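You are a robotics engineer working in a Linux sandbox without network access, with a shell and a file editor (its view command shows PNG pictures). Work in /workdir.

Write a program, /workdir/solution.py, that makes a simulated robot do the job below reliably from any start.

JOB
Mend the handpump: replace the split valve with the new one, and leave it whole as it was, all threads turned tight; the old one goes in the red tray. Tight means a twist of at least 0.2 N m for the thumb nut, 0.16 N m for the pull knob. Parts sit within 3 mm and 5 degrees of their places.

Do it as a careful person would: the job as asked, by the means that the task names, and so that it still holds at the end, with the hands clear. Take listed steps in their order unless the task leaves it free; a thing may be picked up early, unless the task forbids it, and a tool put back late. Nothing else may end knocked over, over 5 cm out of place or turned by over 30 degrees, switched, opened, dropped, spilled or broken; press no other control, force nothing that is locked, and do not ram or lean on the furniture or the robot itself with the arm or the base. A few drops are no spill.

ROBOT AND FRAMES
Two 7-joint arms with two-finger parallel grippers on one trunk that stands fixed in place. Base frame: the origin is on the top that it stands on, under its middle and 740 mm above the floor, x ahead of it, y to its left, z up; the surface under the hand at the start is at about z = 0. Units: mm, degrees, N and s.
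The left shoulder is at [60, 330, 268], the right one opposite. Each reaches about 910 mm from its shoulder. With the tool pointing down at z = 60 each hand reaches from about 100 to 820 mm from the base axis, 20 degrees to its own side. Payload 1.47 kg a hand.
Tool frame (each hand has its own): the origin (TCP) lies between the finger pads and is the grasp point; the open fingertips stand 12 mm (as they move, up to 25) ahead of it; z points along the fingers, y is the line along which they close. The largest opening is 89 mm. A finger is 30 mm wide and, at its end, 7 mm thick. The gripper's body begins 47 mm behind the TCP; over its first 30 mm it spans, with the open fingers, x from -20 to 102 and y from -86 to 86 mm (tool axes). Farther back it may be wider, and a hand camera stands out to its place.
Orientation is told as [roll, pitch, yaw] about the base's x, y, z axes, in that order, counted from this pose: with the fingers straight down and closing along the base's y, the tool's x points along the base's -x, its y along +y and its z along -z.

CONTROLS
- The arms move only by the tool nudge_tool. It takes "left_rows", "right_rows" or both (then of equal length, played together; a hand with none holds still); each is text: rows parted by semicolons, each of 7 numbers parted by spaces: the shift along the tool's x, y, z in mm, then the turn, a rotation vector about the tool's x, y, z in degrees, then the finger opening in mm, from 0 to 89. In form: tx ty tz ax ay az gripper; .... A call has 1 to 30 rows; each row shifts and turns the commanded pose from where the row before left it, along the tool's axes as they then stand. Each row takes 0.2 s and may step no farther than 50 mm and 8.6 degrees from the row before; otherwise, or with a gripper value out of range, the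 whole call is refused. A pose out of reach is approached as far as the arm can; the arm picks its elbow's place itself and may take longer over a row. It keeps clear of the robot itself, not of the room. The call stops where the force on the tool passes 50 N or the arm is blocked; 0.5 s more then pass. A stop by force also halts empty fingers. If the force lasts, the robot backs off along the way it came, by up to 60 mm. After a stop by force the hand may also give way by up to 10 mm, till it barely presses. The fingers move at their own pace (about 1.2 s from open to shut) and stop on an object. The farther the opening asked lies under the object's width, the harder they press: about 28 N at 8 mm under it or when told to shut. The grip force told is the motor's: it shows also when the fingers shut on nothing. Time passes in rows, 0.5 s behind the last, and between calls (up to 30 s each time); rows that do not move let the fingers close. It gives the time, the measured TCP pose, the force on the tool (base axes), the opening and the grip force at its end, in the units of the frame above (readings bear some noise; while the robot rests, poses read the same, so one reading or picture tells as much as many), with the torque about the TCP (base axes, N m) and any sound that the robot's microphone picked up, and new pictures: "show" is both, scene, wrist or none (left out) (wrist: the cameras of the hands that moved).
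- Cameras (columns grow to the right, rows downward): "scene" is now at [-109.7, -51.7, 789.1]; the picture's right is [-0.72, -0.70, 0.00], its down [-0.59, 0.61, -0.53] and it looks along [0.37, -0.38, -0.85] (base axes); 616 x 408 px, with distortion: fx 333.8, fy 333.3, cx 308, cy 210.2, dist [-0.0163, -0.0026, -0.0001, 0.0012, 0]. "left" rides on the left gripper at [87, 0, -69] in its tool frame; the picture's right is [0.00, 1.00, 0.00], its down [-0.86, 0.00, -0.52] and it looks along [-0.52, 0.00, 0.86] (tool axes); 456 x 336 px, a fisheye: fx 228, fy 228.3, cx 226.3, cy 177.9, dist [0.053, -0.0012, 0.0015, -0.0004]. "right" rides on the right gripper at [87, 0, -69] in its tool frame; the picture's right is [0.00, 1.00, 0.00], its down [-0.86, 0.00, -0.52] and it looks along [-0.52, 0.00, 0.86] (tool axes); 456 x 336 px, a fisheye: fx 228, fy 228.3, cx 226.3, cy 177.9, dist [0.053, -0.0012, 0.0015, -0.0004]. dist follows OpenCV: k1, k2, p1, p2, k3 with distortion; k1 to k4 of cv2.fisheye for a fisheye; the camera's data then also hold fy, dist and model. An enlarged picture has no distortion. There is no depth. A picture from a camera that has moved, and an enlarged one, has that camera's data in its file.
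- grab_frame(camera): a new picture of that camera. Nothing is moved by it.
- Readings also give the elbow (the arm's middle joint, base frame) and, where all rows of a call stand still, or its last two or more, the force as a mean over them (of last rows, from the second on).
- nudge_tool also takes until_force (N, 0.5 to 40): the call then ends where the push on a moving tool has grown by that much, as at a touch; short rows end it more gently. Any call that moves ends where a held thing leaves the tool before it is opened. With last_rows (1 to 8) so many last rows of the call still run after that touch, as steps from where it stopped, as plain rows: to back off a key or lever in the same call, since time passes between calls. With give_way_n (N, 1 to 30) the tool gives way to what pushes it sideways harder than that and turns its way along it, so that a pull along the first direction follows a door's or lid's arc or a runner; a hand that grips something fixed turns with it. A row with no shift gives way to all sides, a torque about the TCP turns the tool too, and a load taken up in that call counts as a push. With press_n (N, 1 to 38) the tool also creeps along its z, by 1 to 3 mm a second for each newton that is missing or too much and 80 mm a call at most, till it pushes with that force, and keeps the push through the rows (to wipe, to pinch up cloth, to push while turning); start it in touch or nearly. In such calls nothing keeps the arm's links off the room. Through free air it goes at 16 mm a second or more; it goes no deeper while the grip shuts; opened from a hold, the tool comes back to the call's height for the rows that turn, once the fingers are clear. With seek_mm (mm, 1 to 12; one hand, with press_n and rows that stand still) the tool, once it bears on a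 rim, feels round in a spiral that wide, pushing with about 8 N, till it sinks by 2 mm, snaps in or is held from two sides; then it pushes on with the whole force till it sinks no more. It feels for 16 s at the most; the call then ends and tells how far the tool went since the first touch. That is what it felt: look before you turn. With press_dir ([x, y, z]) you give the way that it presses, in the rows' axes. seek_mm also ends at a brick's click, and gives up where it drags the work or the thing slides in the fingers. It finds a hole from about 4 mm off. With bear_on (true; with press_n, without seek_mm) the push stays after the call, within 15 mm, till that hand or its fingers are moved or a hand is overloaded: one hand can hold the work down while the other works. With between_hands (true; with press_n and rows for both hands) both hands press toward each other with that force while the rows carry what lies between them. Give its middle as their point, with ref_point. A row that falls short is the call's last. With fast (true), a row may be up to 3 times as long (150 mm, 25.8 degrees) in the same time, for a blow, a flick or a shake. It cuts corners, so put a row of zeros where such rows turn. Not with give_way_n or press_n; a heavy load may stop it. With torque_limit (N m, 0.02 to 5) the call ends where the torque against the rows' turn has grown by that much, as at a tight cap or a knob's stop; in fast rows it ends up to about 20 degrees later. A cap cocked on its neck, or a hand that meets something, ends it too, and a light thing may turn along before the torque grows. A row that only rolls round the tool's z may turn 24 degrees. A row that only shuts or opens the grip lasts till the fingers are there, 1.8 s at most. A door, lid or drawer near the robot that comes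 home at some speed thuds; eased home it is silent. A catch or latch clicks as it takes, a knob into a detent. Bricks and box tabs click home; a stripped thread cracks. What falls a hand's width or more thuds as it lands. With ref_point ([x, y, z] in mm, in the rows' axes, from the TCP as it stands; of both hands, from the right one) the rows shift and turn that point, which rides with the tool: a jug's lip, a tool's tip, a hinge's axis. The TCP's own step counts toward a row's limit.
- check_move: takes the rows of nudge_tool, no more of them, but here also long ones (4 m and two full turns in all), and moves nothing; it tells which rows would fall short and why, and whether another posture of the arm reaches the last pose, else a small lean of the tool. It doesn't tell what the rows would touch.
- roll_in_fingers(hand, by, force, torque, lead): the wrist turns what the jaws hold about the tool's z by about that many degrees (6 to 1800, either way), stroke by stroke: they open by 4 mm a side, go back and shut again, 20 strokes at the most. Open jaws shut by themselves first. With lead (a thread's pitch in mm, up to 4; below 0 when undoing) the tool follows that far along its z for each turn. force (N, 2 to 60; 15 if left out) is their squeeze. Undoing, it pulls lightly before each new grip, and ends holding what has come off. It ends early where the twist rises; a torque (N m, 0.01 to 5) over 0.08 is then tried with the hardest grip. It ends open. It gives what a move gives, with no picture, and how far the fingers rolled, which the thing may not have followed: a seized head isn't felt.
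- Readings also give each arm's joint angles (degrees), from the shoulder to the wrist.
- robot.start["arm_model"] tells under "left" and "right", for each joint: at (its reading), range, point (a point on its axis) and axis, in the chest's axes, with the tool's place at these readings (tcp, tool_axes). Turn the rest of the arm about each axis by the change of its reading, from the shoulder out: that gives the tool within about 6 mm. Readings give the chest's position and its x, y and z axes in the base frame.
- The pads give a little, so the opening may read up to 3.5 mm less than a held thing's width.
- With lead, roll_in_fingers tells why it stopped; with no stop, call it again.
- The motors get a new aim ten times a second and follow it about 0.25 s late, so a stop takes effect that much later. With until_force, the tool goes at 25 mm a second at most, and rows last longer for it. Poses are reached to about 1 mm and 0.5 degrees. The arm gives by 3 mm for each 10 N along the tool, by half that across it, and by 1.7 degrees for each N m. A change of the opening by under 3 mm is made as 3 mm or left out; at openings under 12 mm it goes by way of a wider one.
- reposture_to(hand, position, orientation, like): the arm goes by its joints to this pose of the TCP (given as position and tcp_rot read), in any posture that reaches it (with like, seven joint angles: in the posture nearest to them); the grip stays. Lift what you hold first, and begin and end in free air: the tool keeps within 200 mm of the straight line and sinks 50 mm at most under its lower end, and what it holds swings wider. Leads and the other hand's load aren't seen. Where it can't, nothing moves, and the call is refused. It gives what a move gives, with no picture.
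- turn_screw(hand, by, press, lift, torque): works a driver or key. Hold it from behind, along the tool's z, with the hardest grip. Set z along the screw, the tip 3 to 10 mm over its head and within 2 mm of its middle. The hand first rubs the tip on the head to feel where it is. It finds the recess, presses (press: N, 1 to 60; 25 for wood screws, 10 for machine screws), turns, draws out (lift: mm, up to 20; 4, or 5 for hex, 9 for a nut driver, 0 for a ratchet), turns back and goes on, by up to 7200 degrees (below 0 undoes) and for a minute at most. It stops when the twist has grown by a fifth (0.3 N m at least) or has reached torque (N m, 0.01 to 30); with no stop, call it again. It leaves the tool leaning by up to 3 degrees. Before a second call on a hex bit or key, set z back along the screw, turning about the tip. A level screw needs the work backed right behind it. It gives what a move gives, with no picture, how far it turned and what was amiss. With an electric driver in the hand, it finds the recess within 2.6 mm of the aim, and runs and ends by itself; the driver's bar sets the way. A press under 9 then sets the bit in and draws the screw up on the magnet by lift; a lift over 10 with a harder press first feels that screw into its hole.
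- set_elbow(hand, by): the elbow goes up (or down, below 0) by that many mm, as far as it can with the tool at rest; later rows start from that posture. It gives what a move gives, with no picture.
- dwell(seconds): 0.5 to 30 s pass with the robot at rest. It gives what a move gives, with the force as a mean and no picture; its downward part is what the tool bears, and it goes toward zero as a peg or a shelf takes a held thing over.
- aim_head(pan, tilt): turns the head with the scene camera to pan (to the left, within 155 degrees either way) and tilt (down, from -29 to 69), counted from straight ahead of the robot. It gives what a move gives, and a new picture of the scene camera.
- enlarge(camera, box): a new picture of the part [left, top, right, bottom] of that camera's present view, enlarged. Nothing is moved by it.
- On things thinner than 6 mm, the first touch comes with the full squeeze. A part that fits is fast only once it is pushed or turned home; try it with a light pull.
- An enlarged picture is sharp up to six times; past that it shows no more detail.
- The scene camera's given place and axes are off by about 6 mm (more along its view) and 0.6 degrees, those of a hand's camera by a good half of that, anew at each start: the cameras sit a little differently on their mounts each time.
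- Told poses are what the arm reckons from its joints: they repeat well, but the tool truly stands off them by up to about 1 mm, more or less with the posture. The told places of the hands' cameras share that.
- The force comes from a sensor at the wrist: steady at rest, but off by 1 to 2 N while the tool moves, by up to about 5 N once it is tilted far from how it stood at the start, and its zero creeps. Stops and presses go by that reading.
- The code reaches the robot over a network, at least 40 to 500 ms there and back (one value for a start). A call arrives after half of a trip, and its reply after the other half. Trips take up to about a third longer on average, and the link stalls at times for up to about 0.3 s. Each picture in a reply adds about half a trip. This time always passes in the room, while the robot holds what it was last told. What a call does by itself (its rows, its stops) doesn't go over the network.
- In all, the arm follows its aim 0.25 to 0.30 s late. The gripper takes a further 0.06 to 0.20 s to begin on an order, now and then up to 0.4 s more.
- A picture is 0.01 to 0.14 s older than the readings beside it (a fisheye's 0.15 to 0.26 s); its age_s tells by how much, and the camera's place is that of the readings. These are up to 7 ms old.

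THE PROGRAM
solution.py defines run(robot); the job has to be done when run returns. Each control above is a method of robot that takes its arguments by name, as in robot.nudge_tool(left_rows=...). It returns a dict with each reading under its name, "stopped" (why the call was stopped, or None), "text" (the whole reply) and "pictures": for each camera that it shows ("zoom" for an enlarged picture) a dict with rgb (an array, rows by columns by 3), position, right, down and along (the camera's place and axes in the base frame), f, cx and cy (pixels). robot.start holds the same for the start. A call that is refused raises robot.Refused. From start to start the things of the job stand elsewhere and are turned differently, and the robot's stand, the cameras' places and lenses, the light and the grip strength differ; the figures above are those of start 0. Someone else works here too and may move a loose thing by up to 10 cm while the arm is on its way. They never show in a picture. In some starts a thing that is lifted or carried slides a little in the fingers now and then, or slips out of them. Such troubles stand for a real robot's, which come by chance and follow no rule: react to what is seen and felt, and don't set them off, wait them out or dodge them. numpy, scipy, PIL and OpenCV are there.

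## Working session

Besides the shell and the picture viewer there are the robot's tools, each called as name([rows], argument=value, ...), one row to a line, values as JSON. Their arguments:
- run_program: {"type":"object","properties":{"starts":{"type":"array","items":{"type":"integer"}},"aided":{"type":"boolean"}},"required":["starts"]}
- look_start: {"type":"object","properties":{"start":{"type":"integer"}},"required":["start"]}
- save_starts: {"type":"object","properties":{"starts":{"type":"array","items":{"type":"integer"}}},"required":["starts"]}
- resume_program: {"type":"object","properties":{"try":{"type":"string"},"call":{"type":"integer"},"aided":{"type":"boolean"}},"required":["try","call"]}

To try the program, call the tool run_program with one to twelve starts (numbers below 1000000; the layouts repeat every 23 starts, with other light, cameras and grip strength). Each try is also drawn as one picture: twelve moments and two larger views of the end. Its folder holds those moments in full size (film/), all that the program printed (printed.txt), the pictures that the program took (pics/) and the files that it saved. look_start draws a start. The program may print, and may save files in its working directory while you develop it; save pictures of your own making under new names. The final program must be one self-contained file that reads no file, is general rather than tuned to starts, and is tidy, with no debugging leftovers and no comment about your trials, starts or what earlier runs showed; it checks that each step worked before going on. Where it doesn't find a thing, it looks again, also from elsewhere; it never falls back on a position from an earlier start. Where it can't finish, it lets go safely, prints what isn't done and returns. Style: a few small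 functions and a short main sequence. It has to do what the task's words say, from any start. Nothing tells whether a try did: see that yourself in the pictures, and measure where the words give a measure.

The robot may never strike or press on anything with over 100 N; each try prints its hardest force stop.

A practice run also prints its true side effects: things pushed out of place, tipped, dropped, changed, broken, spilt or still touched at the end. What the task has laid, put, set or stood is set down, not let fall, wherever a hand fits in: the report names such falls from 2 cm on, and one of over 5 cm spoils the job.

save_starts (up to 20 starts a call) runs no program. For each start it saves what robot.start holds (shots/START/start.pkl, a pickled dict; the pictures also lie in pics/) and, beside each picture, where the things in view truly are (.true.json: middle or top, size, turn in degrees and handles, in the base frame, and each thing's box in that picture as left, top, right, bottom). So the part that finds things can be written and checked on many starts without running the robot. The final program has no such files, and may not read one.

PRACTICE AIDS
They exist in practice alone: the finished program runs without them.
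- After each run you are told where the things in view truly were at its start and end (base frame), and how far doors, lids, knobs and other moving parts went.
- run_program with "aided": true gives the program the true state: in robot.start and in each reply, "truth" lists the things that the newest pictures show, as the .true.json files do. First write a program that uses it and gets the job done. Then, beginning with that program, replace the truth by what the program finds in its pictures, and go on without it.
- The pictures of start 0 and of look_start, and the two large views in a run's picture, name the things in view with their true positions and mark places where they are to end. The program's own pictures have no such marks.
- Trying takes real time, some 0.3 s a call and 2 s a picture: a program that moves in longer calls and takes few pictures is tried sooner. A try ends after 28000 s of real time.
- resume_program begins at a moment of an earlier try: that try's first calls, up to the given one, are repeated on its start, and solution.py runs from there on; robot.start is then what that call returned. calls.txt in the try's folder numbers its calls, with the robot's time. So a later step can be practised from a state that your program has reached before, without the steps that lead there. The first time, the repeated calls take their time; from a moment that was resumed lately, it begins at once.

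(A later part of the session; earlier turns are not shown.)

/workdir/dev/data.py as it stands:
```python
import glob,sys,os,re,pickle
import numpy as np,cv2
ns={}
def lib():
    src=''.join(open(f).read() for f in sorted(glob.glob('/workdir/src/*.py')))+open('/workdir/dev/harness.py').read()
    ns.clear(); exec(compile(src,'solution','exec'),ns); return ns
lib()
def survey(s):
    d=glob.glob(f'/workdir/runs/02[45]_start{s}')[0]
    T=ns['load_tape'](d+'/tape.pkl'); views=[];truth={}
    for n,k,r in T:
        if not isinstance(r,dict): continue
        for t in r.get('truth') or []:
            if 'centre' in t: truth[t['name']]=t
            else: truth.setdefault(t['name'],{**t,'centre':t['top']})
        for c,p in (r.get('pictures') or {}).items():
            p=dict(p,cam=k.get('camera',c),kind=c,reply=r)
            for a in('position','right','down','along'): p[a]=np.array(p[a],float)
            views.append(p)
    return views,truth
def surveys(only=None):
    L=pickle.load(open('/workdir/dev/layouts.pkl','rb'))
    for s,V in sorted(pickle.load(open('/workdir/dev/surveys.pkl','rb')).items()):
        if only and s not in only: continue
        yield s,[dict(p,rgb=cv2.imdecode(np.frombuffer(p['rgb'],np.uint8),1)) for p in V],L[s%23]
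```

```bash
cd /workdir; sed -n 384,440p runs/053_start247/log.txt | cut -c1-200; echo ...; sed -n 380,480p runs/053_start270/log.txt | cut -c1-200
```

```text
2357.4 #1038  gauge first thumb nut 0.5 188.2
2366.0 #1040   stroke -1 147.2 yaw -40 F [-0.8 -0.8  2.3] T 0.03 w 24.8 
2375.0 #1042   stroke -1 146.9 yaw -40 F [-0.9 -1.5  4. ] T 0.04 w 25.2 
2384.6 #1044   stroke -1 146.7 yaw -40 F [-1.  -0.5  2. ] T 0.1 w 23.6 
2390.1 #1046   stroke -1 146.6 yaw 32 F [-0.5  0.4 -0.2] T 0.02 w 24.4 STOP
2391.5 #1047  wind (0.12, 8) True 0.15 -105.0
2406.4 #1054  travel [  26.8 -213.5  204.1 -107.    -3. ] J [100. -82.   2. 169.   3.  95.  28.]
2415.4 #1058   feel 184.1 3 True 188.9 F [-0.7  0.   0. ]
2420.8 #1061  gauge second thumb nut 0.7 188.2
2426.4 #1063   stroke -1 147.6 yaw -12 F [-0.3 -2.3  4.4] T 0.06 w 23.6 
2432.5 #1065   stroke -1 147.5 yaw -12 F [-1.1 -0.8  3.3] T 0.05 w 25.2 
2438.6 #1067   stroke -1 147.5 yaw -12 F [-0.9 -2.2  4.2] T 0.07 w 23.6 
2444.8 #1069   stroke -1 147.4 yaw -12 F [-1.  -0.7  2.8] T 0.1 w 25.2 
2451.5 #1071   stroke -1 147.3 yaw -12 F [-0.4 -1.8  3.5] T 0.11 w 23.6 
2458.1 #1073   stroke -1 147.2 yaw -12 F [-1.1 -0.7  2.8] T 0.01 w 24.8 
2465.7 #1075   stroke -1 147.1 yaw -12 F [-0.8 -0.5  2.4] T 0.25 w 24.8 
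2471.8 #1077   stroke -1 147.1 yaw -4 F [-0.6  0.3 -0.1] T -0.16 w 23.6 STOP
2477.5 #1081  wind (0.3, 8) False 0.29 -117.9
2484.5 #1083   stroke -1 147.0 yaw -11 F [-0.8  1.   0. ] T -0.04 w 23.6 STOP
2490.2 #1087  wind (0.3, 8) True 0.36 -125.3
2504.9 #1094  travel [ 100.4 -139.8  203.5  225.     0. ] J [ 84. -62.  -5. 165.  -4.  77.  38.]
2513.5 #1098   feel 183.5 3 True 188.0 F [-0.3  0.  -0.3]
2519.0 #1101  gauge first thumb nut -0.2 188.2
2523.8 #1103   stroke -1 146.8 yaw 37 F [-0.2  0.2 -0.1] T -0.01 w 23.6 STOP
2525.2 #1104  wind (0.3, 8) True 0.36 -99.0
2540.2 #1111  travel [  26.9 -213.5  204.1 -107.    -3. ] J [ 96. -82.   4. 169.   5.  95.  24.]
2551.3 #1117   feel 184.1 3 True 188.5 F [-0.2  0.   0.1]
2556.7 #1120  gauge second thumb nut 0.1 188.2
2562.5 #1122   stroke -1 147.0 yaw -13 F [-0.6  0.   2.3] T -0.06 w 24.0 
2568.3 #1124   stroke -1 146.9 yaw -13 F [-0.3  0.7  2.1] T -0.07 w 24.0 
2574.6 #1126   stroke -1 146.8 yaw -13 F [-0.7  0.4  2.3] T -0.07 w 24.0 
2581.1 #1128   stroke -1 146.8 yaw -13 F [-0.5  0.1  2.1] T -0.07 w 24.0 
2587.3 #1130   stroke -1 146.7 yaw -12 F [-0.6  0.5  1.7] T -0.07 w 24.0 
2593.8 #1132   stroke -1 146.6 yaw -13 F [-0.2  0.3  2.5] T -0.08 w 24.0 
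2600.0 #1134   stroke -1 146.5 yaw -13 F [-0.5  0.2  2.4] T -0.07 w 24.0 
2606.6 #1136   stroke -1 146.4 yaw -13 F [1.9 2.3 2.1] T -0.1 w 24.0 
2613.3 #1138   stroke -1 146.3 yaw -13 F [-0.9  0.5 -0.2] T -0.09 w 24.0 
2620.1 #1140   stroke -1 146.2 yaw -13 F [-0.5  0.5  2. ] T -0.08 w 24.0 
2626.4 #1142   stroke -1 146.2 yaw -13 F [ 0.   1.1 -0.1] T -0.09 w 24.0 
2633.1 #1144   stroke -1 146.1 yaw -13 F [-0.5  0.5  2.1] T -0.07 w 24.0 
2639.1 #1146   stroke -1 146.0 yaw -13 F [-0.6  0.3  2.3] T -0.07 w 24.0 
2645.7 #1148   stroke -1 145.9 yaw -13 F [-0.4  0.7  2.1] T -0.08 w 24.0 
2651.8 #1150   stroke -1 145.8 yaw -13 F [-0.8  0.7  2.6] T -0.08 w 24.0 
2658.3 #1152   stroke -1 145.7 yaw -13 F [-0.6  1.   0.2] T -0.1 w 24.0 
2664.6 #1154   stroke -1 145.6 yaw -13 F [2.  2.3 1.7] T -0.1 w 24.0 
2670.7 #1156   stroke -1 145.5 yaw -13 F [-0.7 -0.1  2.1] T -0.1 w 24.0 
2676.5 #1158   stroke -1 145.5 yaw -13 F [ 2.5 -1.6  2.9] T -0.09 w 24.0 
2682.6 #1160   stroke -1 145.4 yaw -13 F [-0.7  0.7  2.2] T -0.08 w 24.0 
2689.0 #1162   stroke -1 145.3 yaw -13 F [-0.1 -0.1  2.1] T -0.08 w 24.0 
2696.1 #1164   stroke -1 145.2 yaw -13 F [-0.3  0.3  2.2] T -0.08 w 24.0 
2702.7 #1166   stroke -1 145.1 yaw -13 F [0.2 0.3 1.8] T -0.08 w 24.0 
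2709.1 #1168   stroke -1 145.0 yaw -13 F [2.1 0.5 2.1] T -0.08 w 24.0 
2714.9 #1170   stroke -1 145.0 yaw -13 F [1.5 0.7 2. ] T -0.09 w 24.0 
2721.3 #1172   stroke -1 145.0 yaw -13 F [1.6 1.3 2.2] T -0.09 w 24.0 
2727.8 #1174   stroke -1 145.0 yaw -13 F [-0.8  0.8  2.3] T -0.08 w 24.0 
2734.3 #1176   stroke -1 145.0 yaw -14 F [-0.5  0.5  1.8] T -0.1 w 23.6 
2740.9 #1178   stroke -1 145.0 yaw -13 F [ 3.  -0.5  2.3] T -0.08 w 24.0 
...
2146.4 #1032   stroke -1 147.1 yaw -41 F [-0.7 -0.3  3.5] T 0.04 w 25.2 
2155.5 #1034   stroke -1 146.9 yaw -23 F [0.  0.5 0.5] T -0.02 w 23.6 STOP
2159.1 #1037  wind (0.12, 8) True 0.12 -163.5
2173.7 #1044  travel [  27.1 -213.7  204.1 -107.1   -3. ] J [105. -82.  -2. 169.   0.  95.  31.]
2184.7 #1051   feel 184.1 3 True 188.6 F [-0.5 -0.1  0.8]
2189.5 #1054  gauge second thumb nut 0.2 188.2
2195.2 #1056   stroke -1 147.1 yaw -12 F [ 0.  -1.1  5.1] T 0.08 w 25.2 
2200.9 #1058   stroke -1 147.0 yaw -12 F [-0.3 -0.1  2.6] T 0.1 w 23.6 
2206.7 #1060   stroke -1 146.9 yaw -12 F [-0.5 -0.2  2.7] T 0.14 w 25.2 
2212.9 #1062   stroke -1 146.9 yaw -12 F [-0.4  0.   2.8] T 0.23 w 23.6 
2219.2 #1064   stroke -1 146.8 yaw -12 F [0.4 0.6 2.7] T 0.21 w 23.6 
2225.4 #1066   stroke -1 146.7 yaw -12 F [2.5 3.6 0.5] T 0.17 w 23.6 
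2231.4 #1068   stroke -1 146.6 yaw -12 F [0.4 0.6 2.9] T 0.15 w 23.6 
2237.7 #1070   stroke -1 146.5 yaw -12 F [0.4 0.8 3.3] T 0.13 w 23.6 
2243.9 #1072   stroke -1 146.4 yaw -12 F [-0.4  0.9  0.2] T 0.15 w 23.6 
2249.7 #1074   stroke -1 146.4 yaw -13 F [0.7 0.1 2.6] T 0.12 w 23.6 
2256.0 #1076   stroke -1 146.3 yaw -13 F [2.7 3.6 0.8] T 0.1 w 23.6 
2262.0 #1078   stroke -1 146.2 yaw -13 F [-0.3  0.4  0.6] T 0.11 w 23.6 
2267.8 #1080   stroke -1 146.1 yaw -13 F [3.1 3.6 0. ] T 0.03 w 23.6 
2274.1 #1082   stroke -1 146.0 yaw -13 F [0.4 0.3 2.8] T 0.1 w 23.6 
2280.1 #1084   stroke -1 145.9 yaw -13 F [0.4 0.  3.3] T 0.05 w 23.6 
2286.3 #1086   stroke -1 145.8 yaw -13 F [-1.   1.2  1.1] T -0.02 w 23.6 
2291.9 #1088   stroke -1 145.8 yaw -13 F [2.8 2.1 2.1] T -0.05 w 23.6 
2298.0 #1090   stroke -1 145.7 yaw -13 F [0.4 1.  3.5] T 0.0 w 23.6 
2304.2 #1092   stroke -1 145.6 yaw -13 F [0.9 1.  3.1] T 0.04 w 23.6 
2310.1 #1094   stroke -1 145.5 yaw -13 F [0.4 0.8 2.9] T -0.05 w 23.6 
2315.9 #1096   stroke -1 145.4 yaw -13 F [0.  0.5 3.1] T 0.07 w 23.6 
2321.8 #1098   stroke -1 145.3 yaw -13 F [-1.1  0.5  0.8] T -0.07 w 23.6 
2327.8 #1100   stroke -1 145.2 yaw -13 F [0.5 0.8 3.3] T -0.04 w 23.6 
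2333.4 #1102   stroke -1 145.1 yaw -14 F [0.2 0.8 2.8] T -0.03 w 23.6 
2339.9 #1104   stroke -1 145.0 yaw -13 F [-0.3  0.8  2.7] T -0.06 w 23.6 
2346.0 #1106   stroke -1 145.0 yaw -14 F [-0.3  0.3  3.1] T -0.06 w 23.6 
2351.6 #1108   stroke -1 145.0 yaw -14 F [0.  0.5 2.8] T -0.06 w 23.6 
2357.7 #1110   stroke -1 145.0 yaw -13 F [0.2 0.6 3. ] T -0.06 w 24.0 
2363.9 #1112   stroke -1 145.0 yaw -14 F [0.3 0.3 3.5] T -0.07 w 24.0 
2369.7 #1114   stroke -1 145.0 yaw -14 F [0.  0.2 2.6] T -0.06 w 24.0 
2376.0 #1116   stroke -1 145.0 yaw -14 F [0.1 0.3 3.1] T -0.06 w 24.0 
2382.0 #1118   stroke -1 145.0 yaw -14 F [-0.1  0.1  3. ] T -0.06 w 24.0 
2387.6 #1120   stroke -1 145.0 yaw -14 F [0.3 0.1 2.5] T -0.06 w 24.0 
2393.3 #1122   stroke -1 145.0 yaw -14 F [-0.2  0.7  2.5] T -0.07 w 24.0 
2399.6 #1124   stroke -1 145.0 yaw -14 F [0.1 0.3 2.7] T -0.05 w 24.0 
2405.4 #1126   stroke -1 145.0 yaw -14 F [0.1 0.4 2.9] T -0.05 w 24.0 
2411.5 #1128   stroke -1 145.0 yaw -14 F [-0.6  0.3  2.6] T -0.06 w 24.0 
2417.7 #1130   stroke -1 145.0 yaw -14 F [1.7 1.9 2.4] T -0.09 w 24.0 
2423.7 #1132   stroke -1 145.0 yaw -14 F [0.4 0.1 2.9] T -0.17 w 24.0 
2429.8 #1134   stroke -1 145.0 yaw -14 F [1.8 1.3 2.6] T -0.08 w 24.0 
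2436.0 #1136   stroke -1 145.0 yaw -14 F [0.1 0.3 2.4] T -0.06 w 24.0 
2441.8 #1138   stroke -1 145.0 yaw -14 F [-0.4  0.5  3. ] T -0.06 w 24.0 
2447.6 #1140   stroke -1 145.0 yaw -14 F [-0.4  0.2  2.8] T -0.05 w 24.0 
2453.7 #1142   stroke -1 145.0 yaw -14 F [-0.3  0.6  2.7] T -0.06 w 24.0 
2459.6 #1144   stroke -1 145.0 yaw -14 F [-1.   0.4  2.7] T -0.05 w 24.0 
2465.2 #1146   stroke -1 145.0 yaw -14 F [-0.1  0.6  2.5] T -0.05 w 24.0 
2471.5 #1148   stroke -1 145.0 yaw -14 F [-0.3  0.2  2.8] T -0.05 w 24.0 
2477.5 #1150   stroke -1 145.0 yaw -14 F [2.  1.7 2.3] T -0.08 w 24.0 
2483.6 #1152   stroke -1 145.0 yaw -14 F [-0.3  0.5  2.3] T -0.05 w 24.0 
2489.9 #1154   stroke -1 145.0 yaw -15 F [1.8 1.6 2. ] T -0.07 w 24.0 
2495.7 #1156   stroke -1 145.0 yaw -14 F [0.  0.3 2.3] T -0.04 w 24.0 
2501.8 #1158   stroke -1 145.0 yaw -15 F [ 3.  -0.9  3.1] T -0.04 w 24.0 
2507.8 #1160   stroke -1 145.0 yaw -15 F [-0.9  0.1  2.5] T -0.05 w 24.0 
2513.9 #1162   stroke -1 145.0 yaw -15 F [-0.5  0.4  2.3] T -0.04 w 24.0 
2519.9 #1164   stroke -1 145.0 yaw -14 F [-0.8  0.3  2.5] T -0.01 w 24.0 
2525.8 #1166   stroke -1 145.0 yaw -15 F [1.9 2.5 1.9] T -0.13 w 24.0 
2532.1 #1168   stroke -1 145.0 yaw -15 F [-0.5  0.   2.7] T -0.04 w 24.0 
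2537.9 #1170   stroke -1 145.0 yaw -15 F [1.4 1.3 2.6] T -0.03 w 24.4 
2543.9 #1172   stroke -1 145.0 yaw -15 F [-0.9  0.5  0.1] T -0.02 w 24.4 
2550.0 #1174   stroke -1 145.0 yaw -15 F [1.9 1.5 2.5] T -0.05 w 24.4 
2556.0 #1176   stroke -1 145.0 yaw -15 F [2.6 2.3 2.2] T -0.05 w 24.4 
2561.8 #1178   stroke -1 145.0 yaw -15 F [ 2.6 -2.3  3.8] T -0.04 w 24.4 
2568.0 #1180   stroke -1 145.0 yaw -15 F [-0.3  0.4  3.1] T -0.06 w 24.4 
2573.8 #1182   stroke -1 145.0 yaw -15 F [-0.8  0.8  2.7] T 0.0 w 24.4 
2579.9 #1184   stroke -1 145.0 yaw -15 F [-0.5  0.2  2.8] T -0.01 w 24.4 
2585.9 #1186   stroke -1 145.0 yaw -15 F [ 2.8 -1.   3.1] T 0.0 w 24.4 
2604.5 #1197   feel 184.1 3 True 188.3 F [-0.8  0.2  0.9]
2609.3 #1200  gauge second thumb nut 0.1 188.2
2615.1 #1202   stroke -1 147.0 yaw -12 F [0.1 0.5 2.7] T 0.04 w 24.8 
2621.2 #1204   stroke -1 146.9 yaw -12 F [-0.7  0.4  2.7] T 0.05 w 24.8 
2627.2 #1206   stroke -1 146.8 yaw -12 F [-0.8  0.6  1.4] T 0.04 w 24.8 
2632.2 #1208   stroke -1 146.8 yaw 10 F [-0.5 -0.3  0.5] T -0.05 w 24.8 STOP
2637.1 #1212  wind (0.3, 8) False 0.21 -104.8
2641.8 #1214   stroke -1 146.8 yaw 11 F [-1.1  0.1  0.6] T -0.04 w 24.8 STOP
2643.0 #1215  wind (0.3, 8) True 0.31 -97.4
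2656.7 #1222  travel [ 100.5 -140.2  203.5  224.9    0. ] J [ 82. -62.  -3. 165.  -3.  77.  36.]
2664.8 #1226   feel 183.5 3 True 187.8 F [-1.3  0.   0.8]
2669.6 #1229  gauge first thumb nut -0.1 187.8
2675.6 #1231   stroke -1 146.8 yaw 16 F [-1.6 -0.2  1.6] T 0.0 w 23.6 STOP
2676.8 #1232  wind (0.3, 8) True 0.42 -120.4
2690.3 #1239  travel [  27.  -213.7  204.1 -107.1   -3. ] J [ 95. -82.   5. 169.   6.  96.  24.]
2701.1 #1246   feel 184.1 3 True 188.3 F [-0.6  0.5  0.4]
2706.2 #1249  gauge second thumb nut 0.0 188.2
2711.8 #1251   stroke -1 146.9 yaw -12 F [-1.2  0.3  3.2] T 0.06 w 24.8 
2717.8 #1253   stroke -1 146.8 yaw -12 F [-0.2  0.7  3.5] T 0.08 w 25.2 
2723.6 #1255   stroke -1 146.8 yaw -12 F [-0.9  0.6  3.2] T 0.1 w 25.2 
2729.9 #1257   stroke -1 146.7 yaw -12 F [-0.8  0.3  2.9] T 0.04 w 25.2 
2736.1 #1259   stroke -1 146.6 yaw -12 F [-0.9  0.5  3.4] T 0.12 w 25.2 
2742.3 #1261   stroke -1 146.5 yaw -12 F [1.2 2.1 2.9] T 0.11 w 25.2 
2748.4 #1263   stroke -1 146.4 yaw -12 F [-0.5  0.5  3.1] T 0.16 w 25.2 
2753.2 #1265   stroke -1 146.4 yaw 11 F [-1.  -0.1  0.7] T 0.07 w 23.6 STOP
2754.4 #1266  wind (0.3, 8) True 0.32 -97.6
```

```bash
cd /workdir; cat dev/tp.py; python3 dev/tp.py 053_start247 1070 1135 right | cut -c1-230
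```

```text
import sys,glob; sys.path.insert(0,'/workdir/dev')
from data import *
d=glob.glob('/workdir/runs/'+sys.argv[1])[0]; a,b=int(sys.argv[2]),int(sys.argv[3]); side=sys.argv[4] if len(sys.argv)>4 else 'right'
for i,(n,k,r) in enumerate(ns['load_tape'](d+'/tape.pkl')):
    if a<=i<=b:
        if isinstance(r,dict) and side+'_position' in r:
            rows=k.get(side+'_rows','')
            print(i,n[:5],len(rows.split(';')),{x:y for x,y in k.items() if 'rows' not in x},r['t'],r[side+'_position'],r[side+'_tcp_rot'],'F',r[side+'_contact_force'],'T',r[side+'_ft_torque'][2],'w',r[side+'_width'],(r['stopped'] or '')[:70])
        else: print(i,n,str(r.get('text') if isinstance(r,dict) else r)[:200].replace('\n',' '))
1070 nudge 8 {} 2448.5 [27.1, -213.7, 179.2] [-0.1, -2.8, -95.5] F [-0.4, 0.4, -0.5] T -0.09 w 24.0 
1071 nudge 6 {'torque_limit': 0.27999999999999997} 2451.5 [27.3, -213.3, 179.0] [-0.2, -2.9, -119.0] F [-0.4, -1.8, 3.5] T 0.09 w 23.6 
1072 nudge 8 {} 2455.1 [27.2, -213.7, 178.6] [-0.3, -3.0, -95.2] F [-0.2, 0.3, -0.4] T 0.01 w 25.2 
1073 nudge 6 {'torque_limit': 0.27999999999999997} 2458.1 [27.0, -213.6, 178.1] [-0.1, -2.7, -119.4] F [-1.1, -0.7, 2.8] T -0.01 w 24.8 
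1074 nudge 8 {} 2461.7 [27.0, -213.8, 178.7] [-0.3, -3.0, -95.3] F [-0.4, 0.2, -0.5] T 0.02 w 24.8 
1075 nudge 6 {'torque_limit': 0.27999999999999997} 2465.7 [26.8, -213.8, 178.6] [-0.2, -2.8, -118.9] F [-0.8, -0.5, 2.4] T 0.23 w 24.8 
1076 nudge 8 {} 2469.7 [26.9, -214.2, 178.5] [-0.3, -3.1, -95.2] F [-0.1, 0.2, -0.2] T 0.0 w 24.8 
1077 nudge 6 {'torque_limit': 0.27999999999999997} 2471.8 [26.9, -213.7, 178.2] [-0.2, -2.9, -110.8] F [-0.6, 0.3, -0.1] T -0.18 w 23.6 stopped in row 6 (right hand): the torque grew by the amount asked; th
1078 nudge 2 {} 2473.2 [26.9, -213.5, 178.0] [-0.2, -2.9, -112.2] F [0.1, 0.2, -0.7] T 0.11 w 23.6 
1079 nudge 2 {} 2474.6 [26.9, -213.5, 178.0] [-0.2, -2.9, -114.0] F [-0.7, 0.4, -0.2] T 0.21 w 23.6 
1080 nudge 2 {} 2476.0 [26.9, -213.5, 178.0] [-0.2, -2.9, -115.9] F [-0.6, 0.2, -0.4] T 0.26 w 23.6 
1081 nudge 2 {} 2477.5 [26.9, -213.5, 178.0] [-0.2, -2.9, -117.9] F [-0.4, 0.0, -0.3] T 0.27 w 23.6 
1082 nudge 8 {} 2481.7 [27.0, -213.6, 178.3] [-0.2, -3.1, -94.7] F [-0.4, 0.1, -0.2] T -0.02 w 25.2 
1083 nudge 6 {'torque_limit': 0.27999999999999997} 2484.5 [27.1, -212.8, 177.7] [-0.1, -2.9, -117.8] F [-0.8, 1.0, 0.0] T -0.06 w 23.6 stopped in row 6 (right hand): the torque grew by the amount asked; th
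1084 nudge 2 {} 2486.0 [27.1, -212.9, 177.7] [-0.1, -2.9, -119.3] F [0.4, 0.0, -0.6] T 0.2 w 23.6 
1085 nudge 2 {} 2487.3 [27.1, -212.9, 177.7] [-0.2, -2.9, -121.2] F [-0.8, 0.4, -0.5] T 0.19 w 23.6 
1086 nudge 2 {} 2488.8 [27.1, -213.0, 177.7] [-0.2, -2.9, -123.0] F [-0.4, 0.2, -0.6] T 0.2 w 23.6 
1087 nudge 2 {} 2490.2 [27.1, -213.0, 177.6] [-0.2, -2.9, -125.3] F [0.0, 0.3, 0.3] T 0.34 w 23.6 
1088 nudge 2 {} 2491.9 [27.1, -213.0, 177.6] [-0.2, -2.9, -125.7] F [-0.6, 0.3, -0.4] T -0.02 w 33.2 
1089 nudge 2 {} 2493.5 [27.1, -213.0, 177.6] [-0.2, -2.9, -125.7] F [-0.5, 0.2, -0.4] T -0.03 w 43.2 
1090 nudge 7 {} 2495.9 [27.1, -213.3, 227.3] [-0.2, -2.9, -125.7] F [-0.4, 0.4, -0.7] T -0.03 w 43.2 
1091 nudge 2 {} 2497.6 [27.1, -213.2, 228.2] [-0.2, -2.9, -125.7] F [-0.4, 0.2, -0.6] T -0.03 w 33.2 
1092 check_move every row is in reach
1093 nudge 10 {} 2501.1 [100.9, -139.9, 268.2] [0.2, 0.1, -134.8] F [-0.4, 0.3, -0.6] T -0.04 w 33.2 
1094 nudge 9 {'until_force': 6} 2504.9 [100.4, -140.0, 203.1] [-0.2, 0.1, -135.2] F [-0.5, 0.2, -0.6] T -0.03 w 33.2 
1095 nudge 1 {} 2506.1 [100.3, -140.0, 203.4] [-0.2, 0.1, -135.2] F [-0.5, 0.2, -0.8] T -0.03 w 33.2 
1096 nudge 2 {} 2507.9 [100.3, -140.0, 203.3] [-0.2, 0.1, -135.2] F [-0.4, 0.2, -0.7] T -0.03 w 14.0 
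1097 nudge 16 {'until_force': 3} 2511.8 [100.3, -140.2, 188.0] [-0.2, 0.1, -135.2] F [-0.2, 0.3, -0.1] T -0.03 w 14.0 stopped in row 14 (right hand): the force on the tool changed by as mu
1098 nudge 6 {'until_force': 3} 2513.5 [100.2, -140.1, 188.0] [0.3, -0.4, -135.2] F [-0.3, 0.0, -0.3] T -0.03 w 14.0 stopped in row 3 (right hand): the force on the tool changed by as muc
1099 nudge 2 {} 2514.9 [100.2, -139.9, 188.0] [-0.3, 0.4, -135.0] F [-0.6, -0.3, 2.0] T -0.03 w 14.0 
1100 nudge 2 {} 2516.8 [99.9, -140.2, 191.3] [-0.2, 0.3, -135.0] F [-0.4, 0.5, -0.7] T -0.03 w 33.2 
1101 nudge 6 {'until_force': 6} 2519.0 [99.8, -139.7, 177.9] [-0.2, 0.3, -135.0] F [-0.3, 0.4, -0.8] T -0.03 w 33.2 
1102 nudge 8 {} 2522.4 [100.3, -139.5, 177.4] [0.0, 0.2, -94.8] F [-0.4, 0.2, -0.4] T -0.01 w 23.6 
1103 nudge 20 {'torque_limit': 0.27999999999999997} 2523.8 [100.3, -139.3, 177.4] [0.0, 0.3, -97.7] F [-0.2, 0.2, -0.1] T -0.04 w 23.6 stopped in row 3 (right hand): the torque grew by the amount asked; th
1104 nudge 2 {} 2525.2 [100.3, -139.2, 177.4] [0.0, 0.3, -99.0] F [0.4, 0.9, -0.8] T 0.33 w 23.6 
1105 nudge 2 {} 2527.1 [100.6, -139.2, 177.2] [-0.3, -0.1, -99.7] F [-0.5, 0.4, -0.7] T -0.03 w 32.8 
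1106 nudge 2 {} 2528.7 [100.6, -139.2, 177.2] [-0.3, -0.1, -99.7] F [-0.5, 0.4, -0.6] T -0.03 w 42.8 
1107 nudge 7 {} 2531.2 [100.5, -139.1, 227.4] [-0.3, -0.1, -99.7] F [-0.5, 0.5, -0.7] T -0.03 w 42.8 
1108 nudge 2 {} 2533.0 [100.5, -139.2, 227.1] [0.0, 0.3, -99.7] F [-0.5, 0.3, -0.7] T -0.03 w 32.8 
1109 check_move every row is in reach
1110 nudge 10 {} 2536.5 [27.1, -213.5, 266.8] [0.2, -3.0, -106.9] F [-0.6, 0.3, -0.4] T -0.02 w 32.8 
1111 nudge 9 {'until_force': 6} 2540.2 [27.2, -213.0, 204.0] [0.1, -3.0, -106.8] F [-0.4, 0.1, -0.6] T -0.02 w 32.8 
1112 nudge 1 {} 2541.3 [27.2, -213.0, 204.1] [0.1, -3.0, -106.8] F [-0.4, 0.2, -0.5] T -0.02 w 32.8 
1113 nudge 1 {} 2542.6 [26.6, -213.8, 204.2] [0.1, -3.0, -107.3] F [-0.4, 0.4, -0.5] T -0.02 w 32.8 
1114 nudge 1 {} 2543.9 [27.0, -213.3, 204.1] [0.1, -3.0, -107.3] F [-0.6, 0.3, -0.5] T -0.02 w 32.8 
1115 nudge 2 {} 2545.8 [27.0, -213.3, 204.0] [0.1, -3.0, -106.8] F [-0.6, 0.4, -0.5] T -0.02 w 14.0 
1116 nudge 16 {'until_force': 3} 2549.6 [26.7, -213.5, 188.4] [0.1, -3.0, -106.8] F [-0.4, 0.0, 0.0] T -0.02 w 14.0 stopped in row 14 (right hand): the force on the tool changed by as mu
1117 nudge 5 {'until_force': 3} 2551.3 [26.7, -213.5, 188.5] [0.1, -3.0, -106.8] F [-0.2, 0.0, 0.1] T -0.03 w 14.0 stopped in row 4 (right hand): the force on the tool changed by as muc
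1118 nudge 2 {} 2552.8 [26.7, -213.4, 188.3] [-0.3, -2.7, -107.3] F [-0.6, 0.2, 1.9] T -0.02 w 14.0 
1119 nudge 2 {} 2554.6 [26.8, -213.6, 191.9] [-0.3, -2.7, -107.3] F [-0.4, 0.4, -0.8] T -0.03 w 32.8 
1120 nudge 6 {'until_force': 6} 2556.7 [26.6, -213.5, 177.8] [-0.3, -2.7, -107.3] F [-0.4, 0.1, -0.6] T -0.03 w 32.8 
1121 nudge 8 {} 2560.2 [27.1, -213.6, 178.7] [-0.3, -2.8, -95.1] F [0.4, 0.3, -0.3] T 0.06 w 25.2 
1122 nudge 6 {'torque_limit': 0.27999999999999997} 2562.5 [27.6, -212.9, 177.6] [-0.3, -3.0, -119.6] F [-0.6, 0.0, 2.3] T -0.08 w 24.0 
1123 nudge 8 {} 2566.1 [27.1, -213.3, 178.3] [-0.4, -3.1, -95.4] F [0.2, 0.3, -0.4] T 0.02 w 25.2 
1124 nudge 6 {'torque_limit': 0.27999999999999997} 2568.3 [27.1, -213.3, 177.7] [-0.2, -2.9, -119.6] F [-0.3, 0.7, 2.1] T -0.09 w 24.0 
1125 nudge 8 {} 2572.0 [27.0, -213.5, 178.7] [-0.3, -3.0, -95.2] F [0.6, 0.0, -0.3] T -0.03 w 25.2 
1126 nudge 6 {'torque_limit': 0.27999999999999997} 2574.6 [26.9, -213.2, 177.8] [-0.3, -3.1, -119.6] F [-0.7, 0.4, 2.3] T -0.09 w 24.0 
1127 nudge 8 {} 2578.6 [26.7, -213.4, 178.2] [-0.1, -2.8, -95.2] F [-0.4, 0.4, -0.3] T -0.07 w 25.2 
1128 nudge 6 {'torque_limit': 0.27999999999999997} 2581.1 [26.9, -213.2, 177.4] [-0.3, -2.9, -119.7] F [-0.5, 0.1, 2.1] T -0.09 w 24.0 
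1129 nudge 8 {} 2584.8 [26.8, -213.3, 178.3] [-0.4, -3.1, -95.4] F [0.6, -0.2, -0.1] T -0.05 w 25.2 
1130 nudge 6 {'torque_limit': 0.27999999999999997} 2587.3 [26.9, -213.3, 177.5] [-0.4, -2.9, -119.5] F [-0.6, 0.5, 1.7] T -0.09 w 24.0 
1131 nudge 8 {} 2591.2 [26.9, -213.2, 178.3] [-0.4, -3.1, -95.2] F [0.3, 0.5, -0.6] T 0.03 w 25.2 
1132 nudge 6 {'torque_limit': 0.27999999999999997} 2593.8 [27.0, -213.1, 177.6] [-0.3, -3.0, -119.7] F [-0.2, 0.3, 2.5] T -0.1 w 24.0 
1133 nudge 8 {} 2597.4 [26.8, -213.5, 178.3] [-0.4, -3.1, -95.5] F [0.2, 0.2, -0.4] T 0.08 w 25.2 
1134 nudge 6 {'torque_limit': 0.27999999999999997} 2600.0 [26.9, -213.2, 177.5] [-0.3, -3.0, -120.1] F [-0.5, 0.2, 2.4] T -0.09 w 24.0 
1135 nudge 8 {} 2604.0 [26.8, -213.5, 178.3] [-0.3, -3.1, -95.5] F [2.3, 0.2, -0.1] T -0.07 w 25.2 
```

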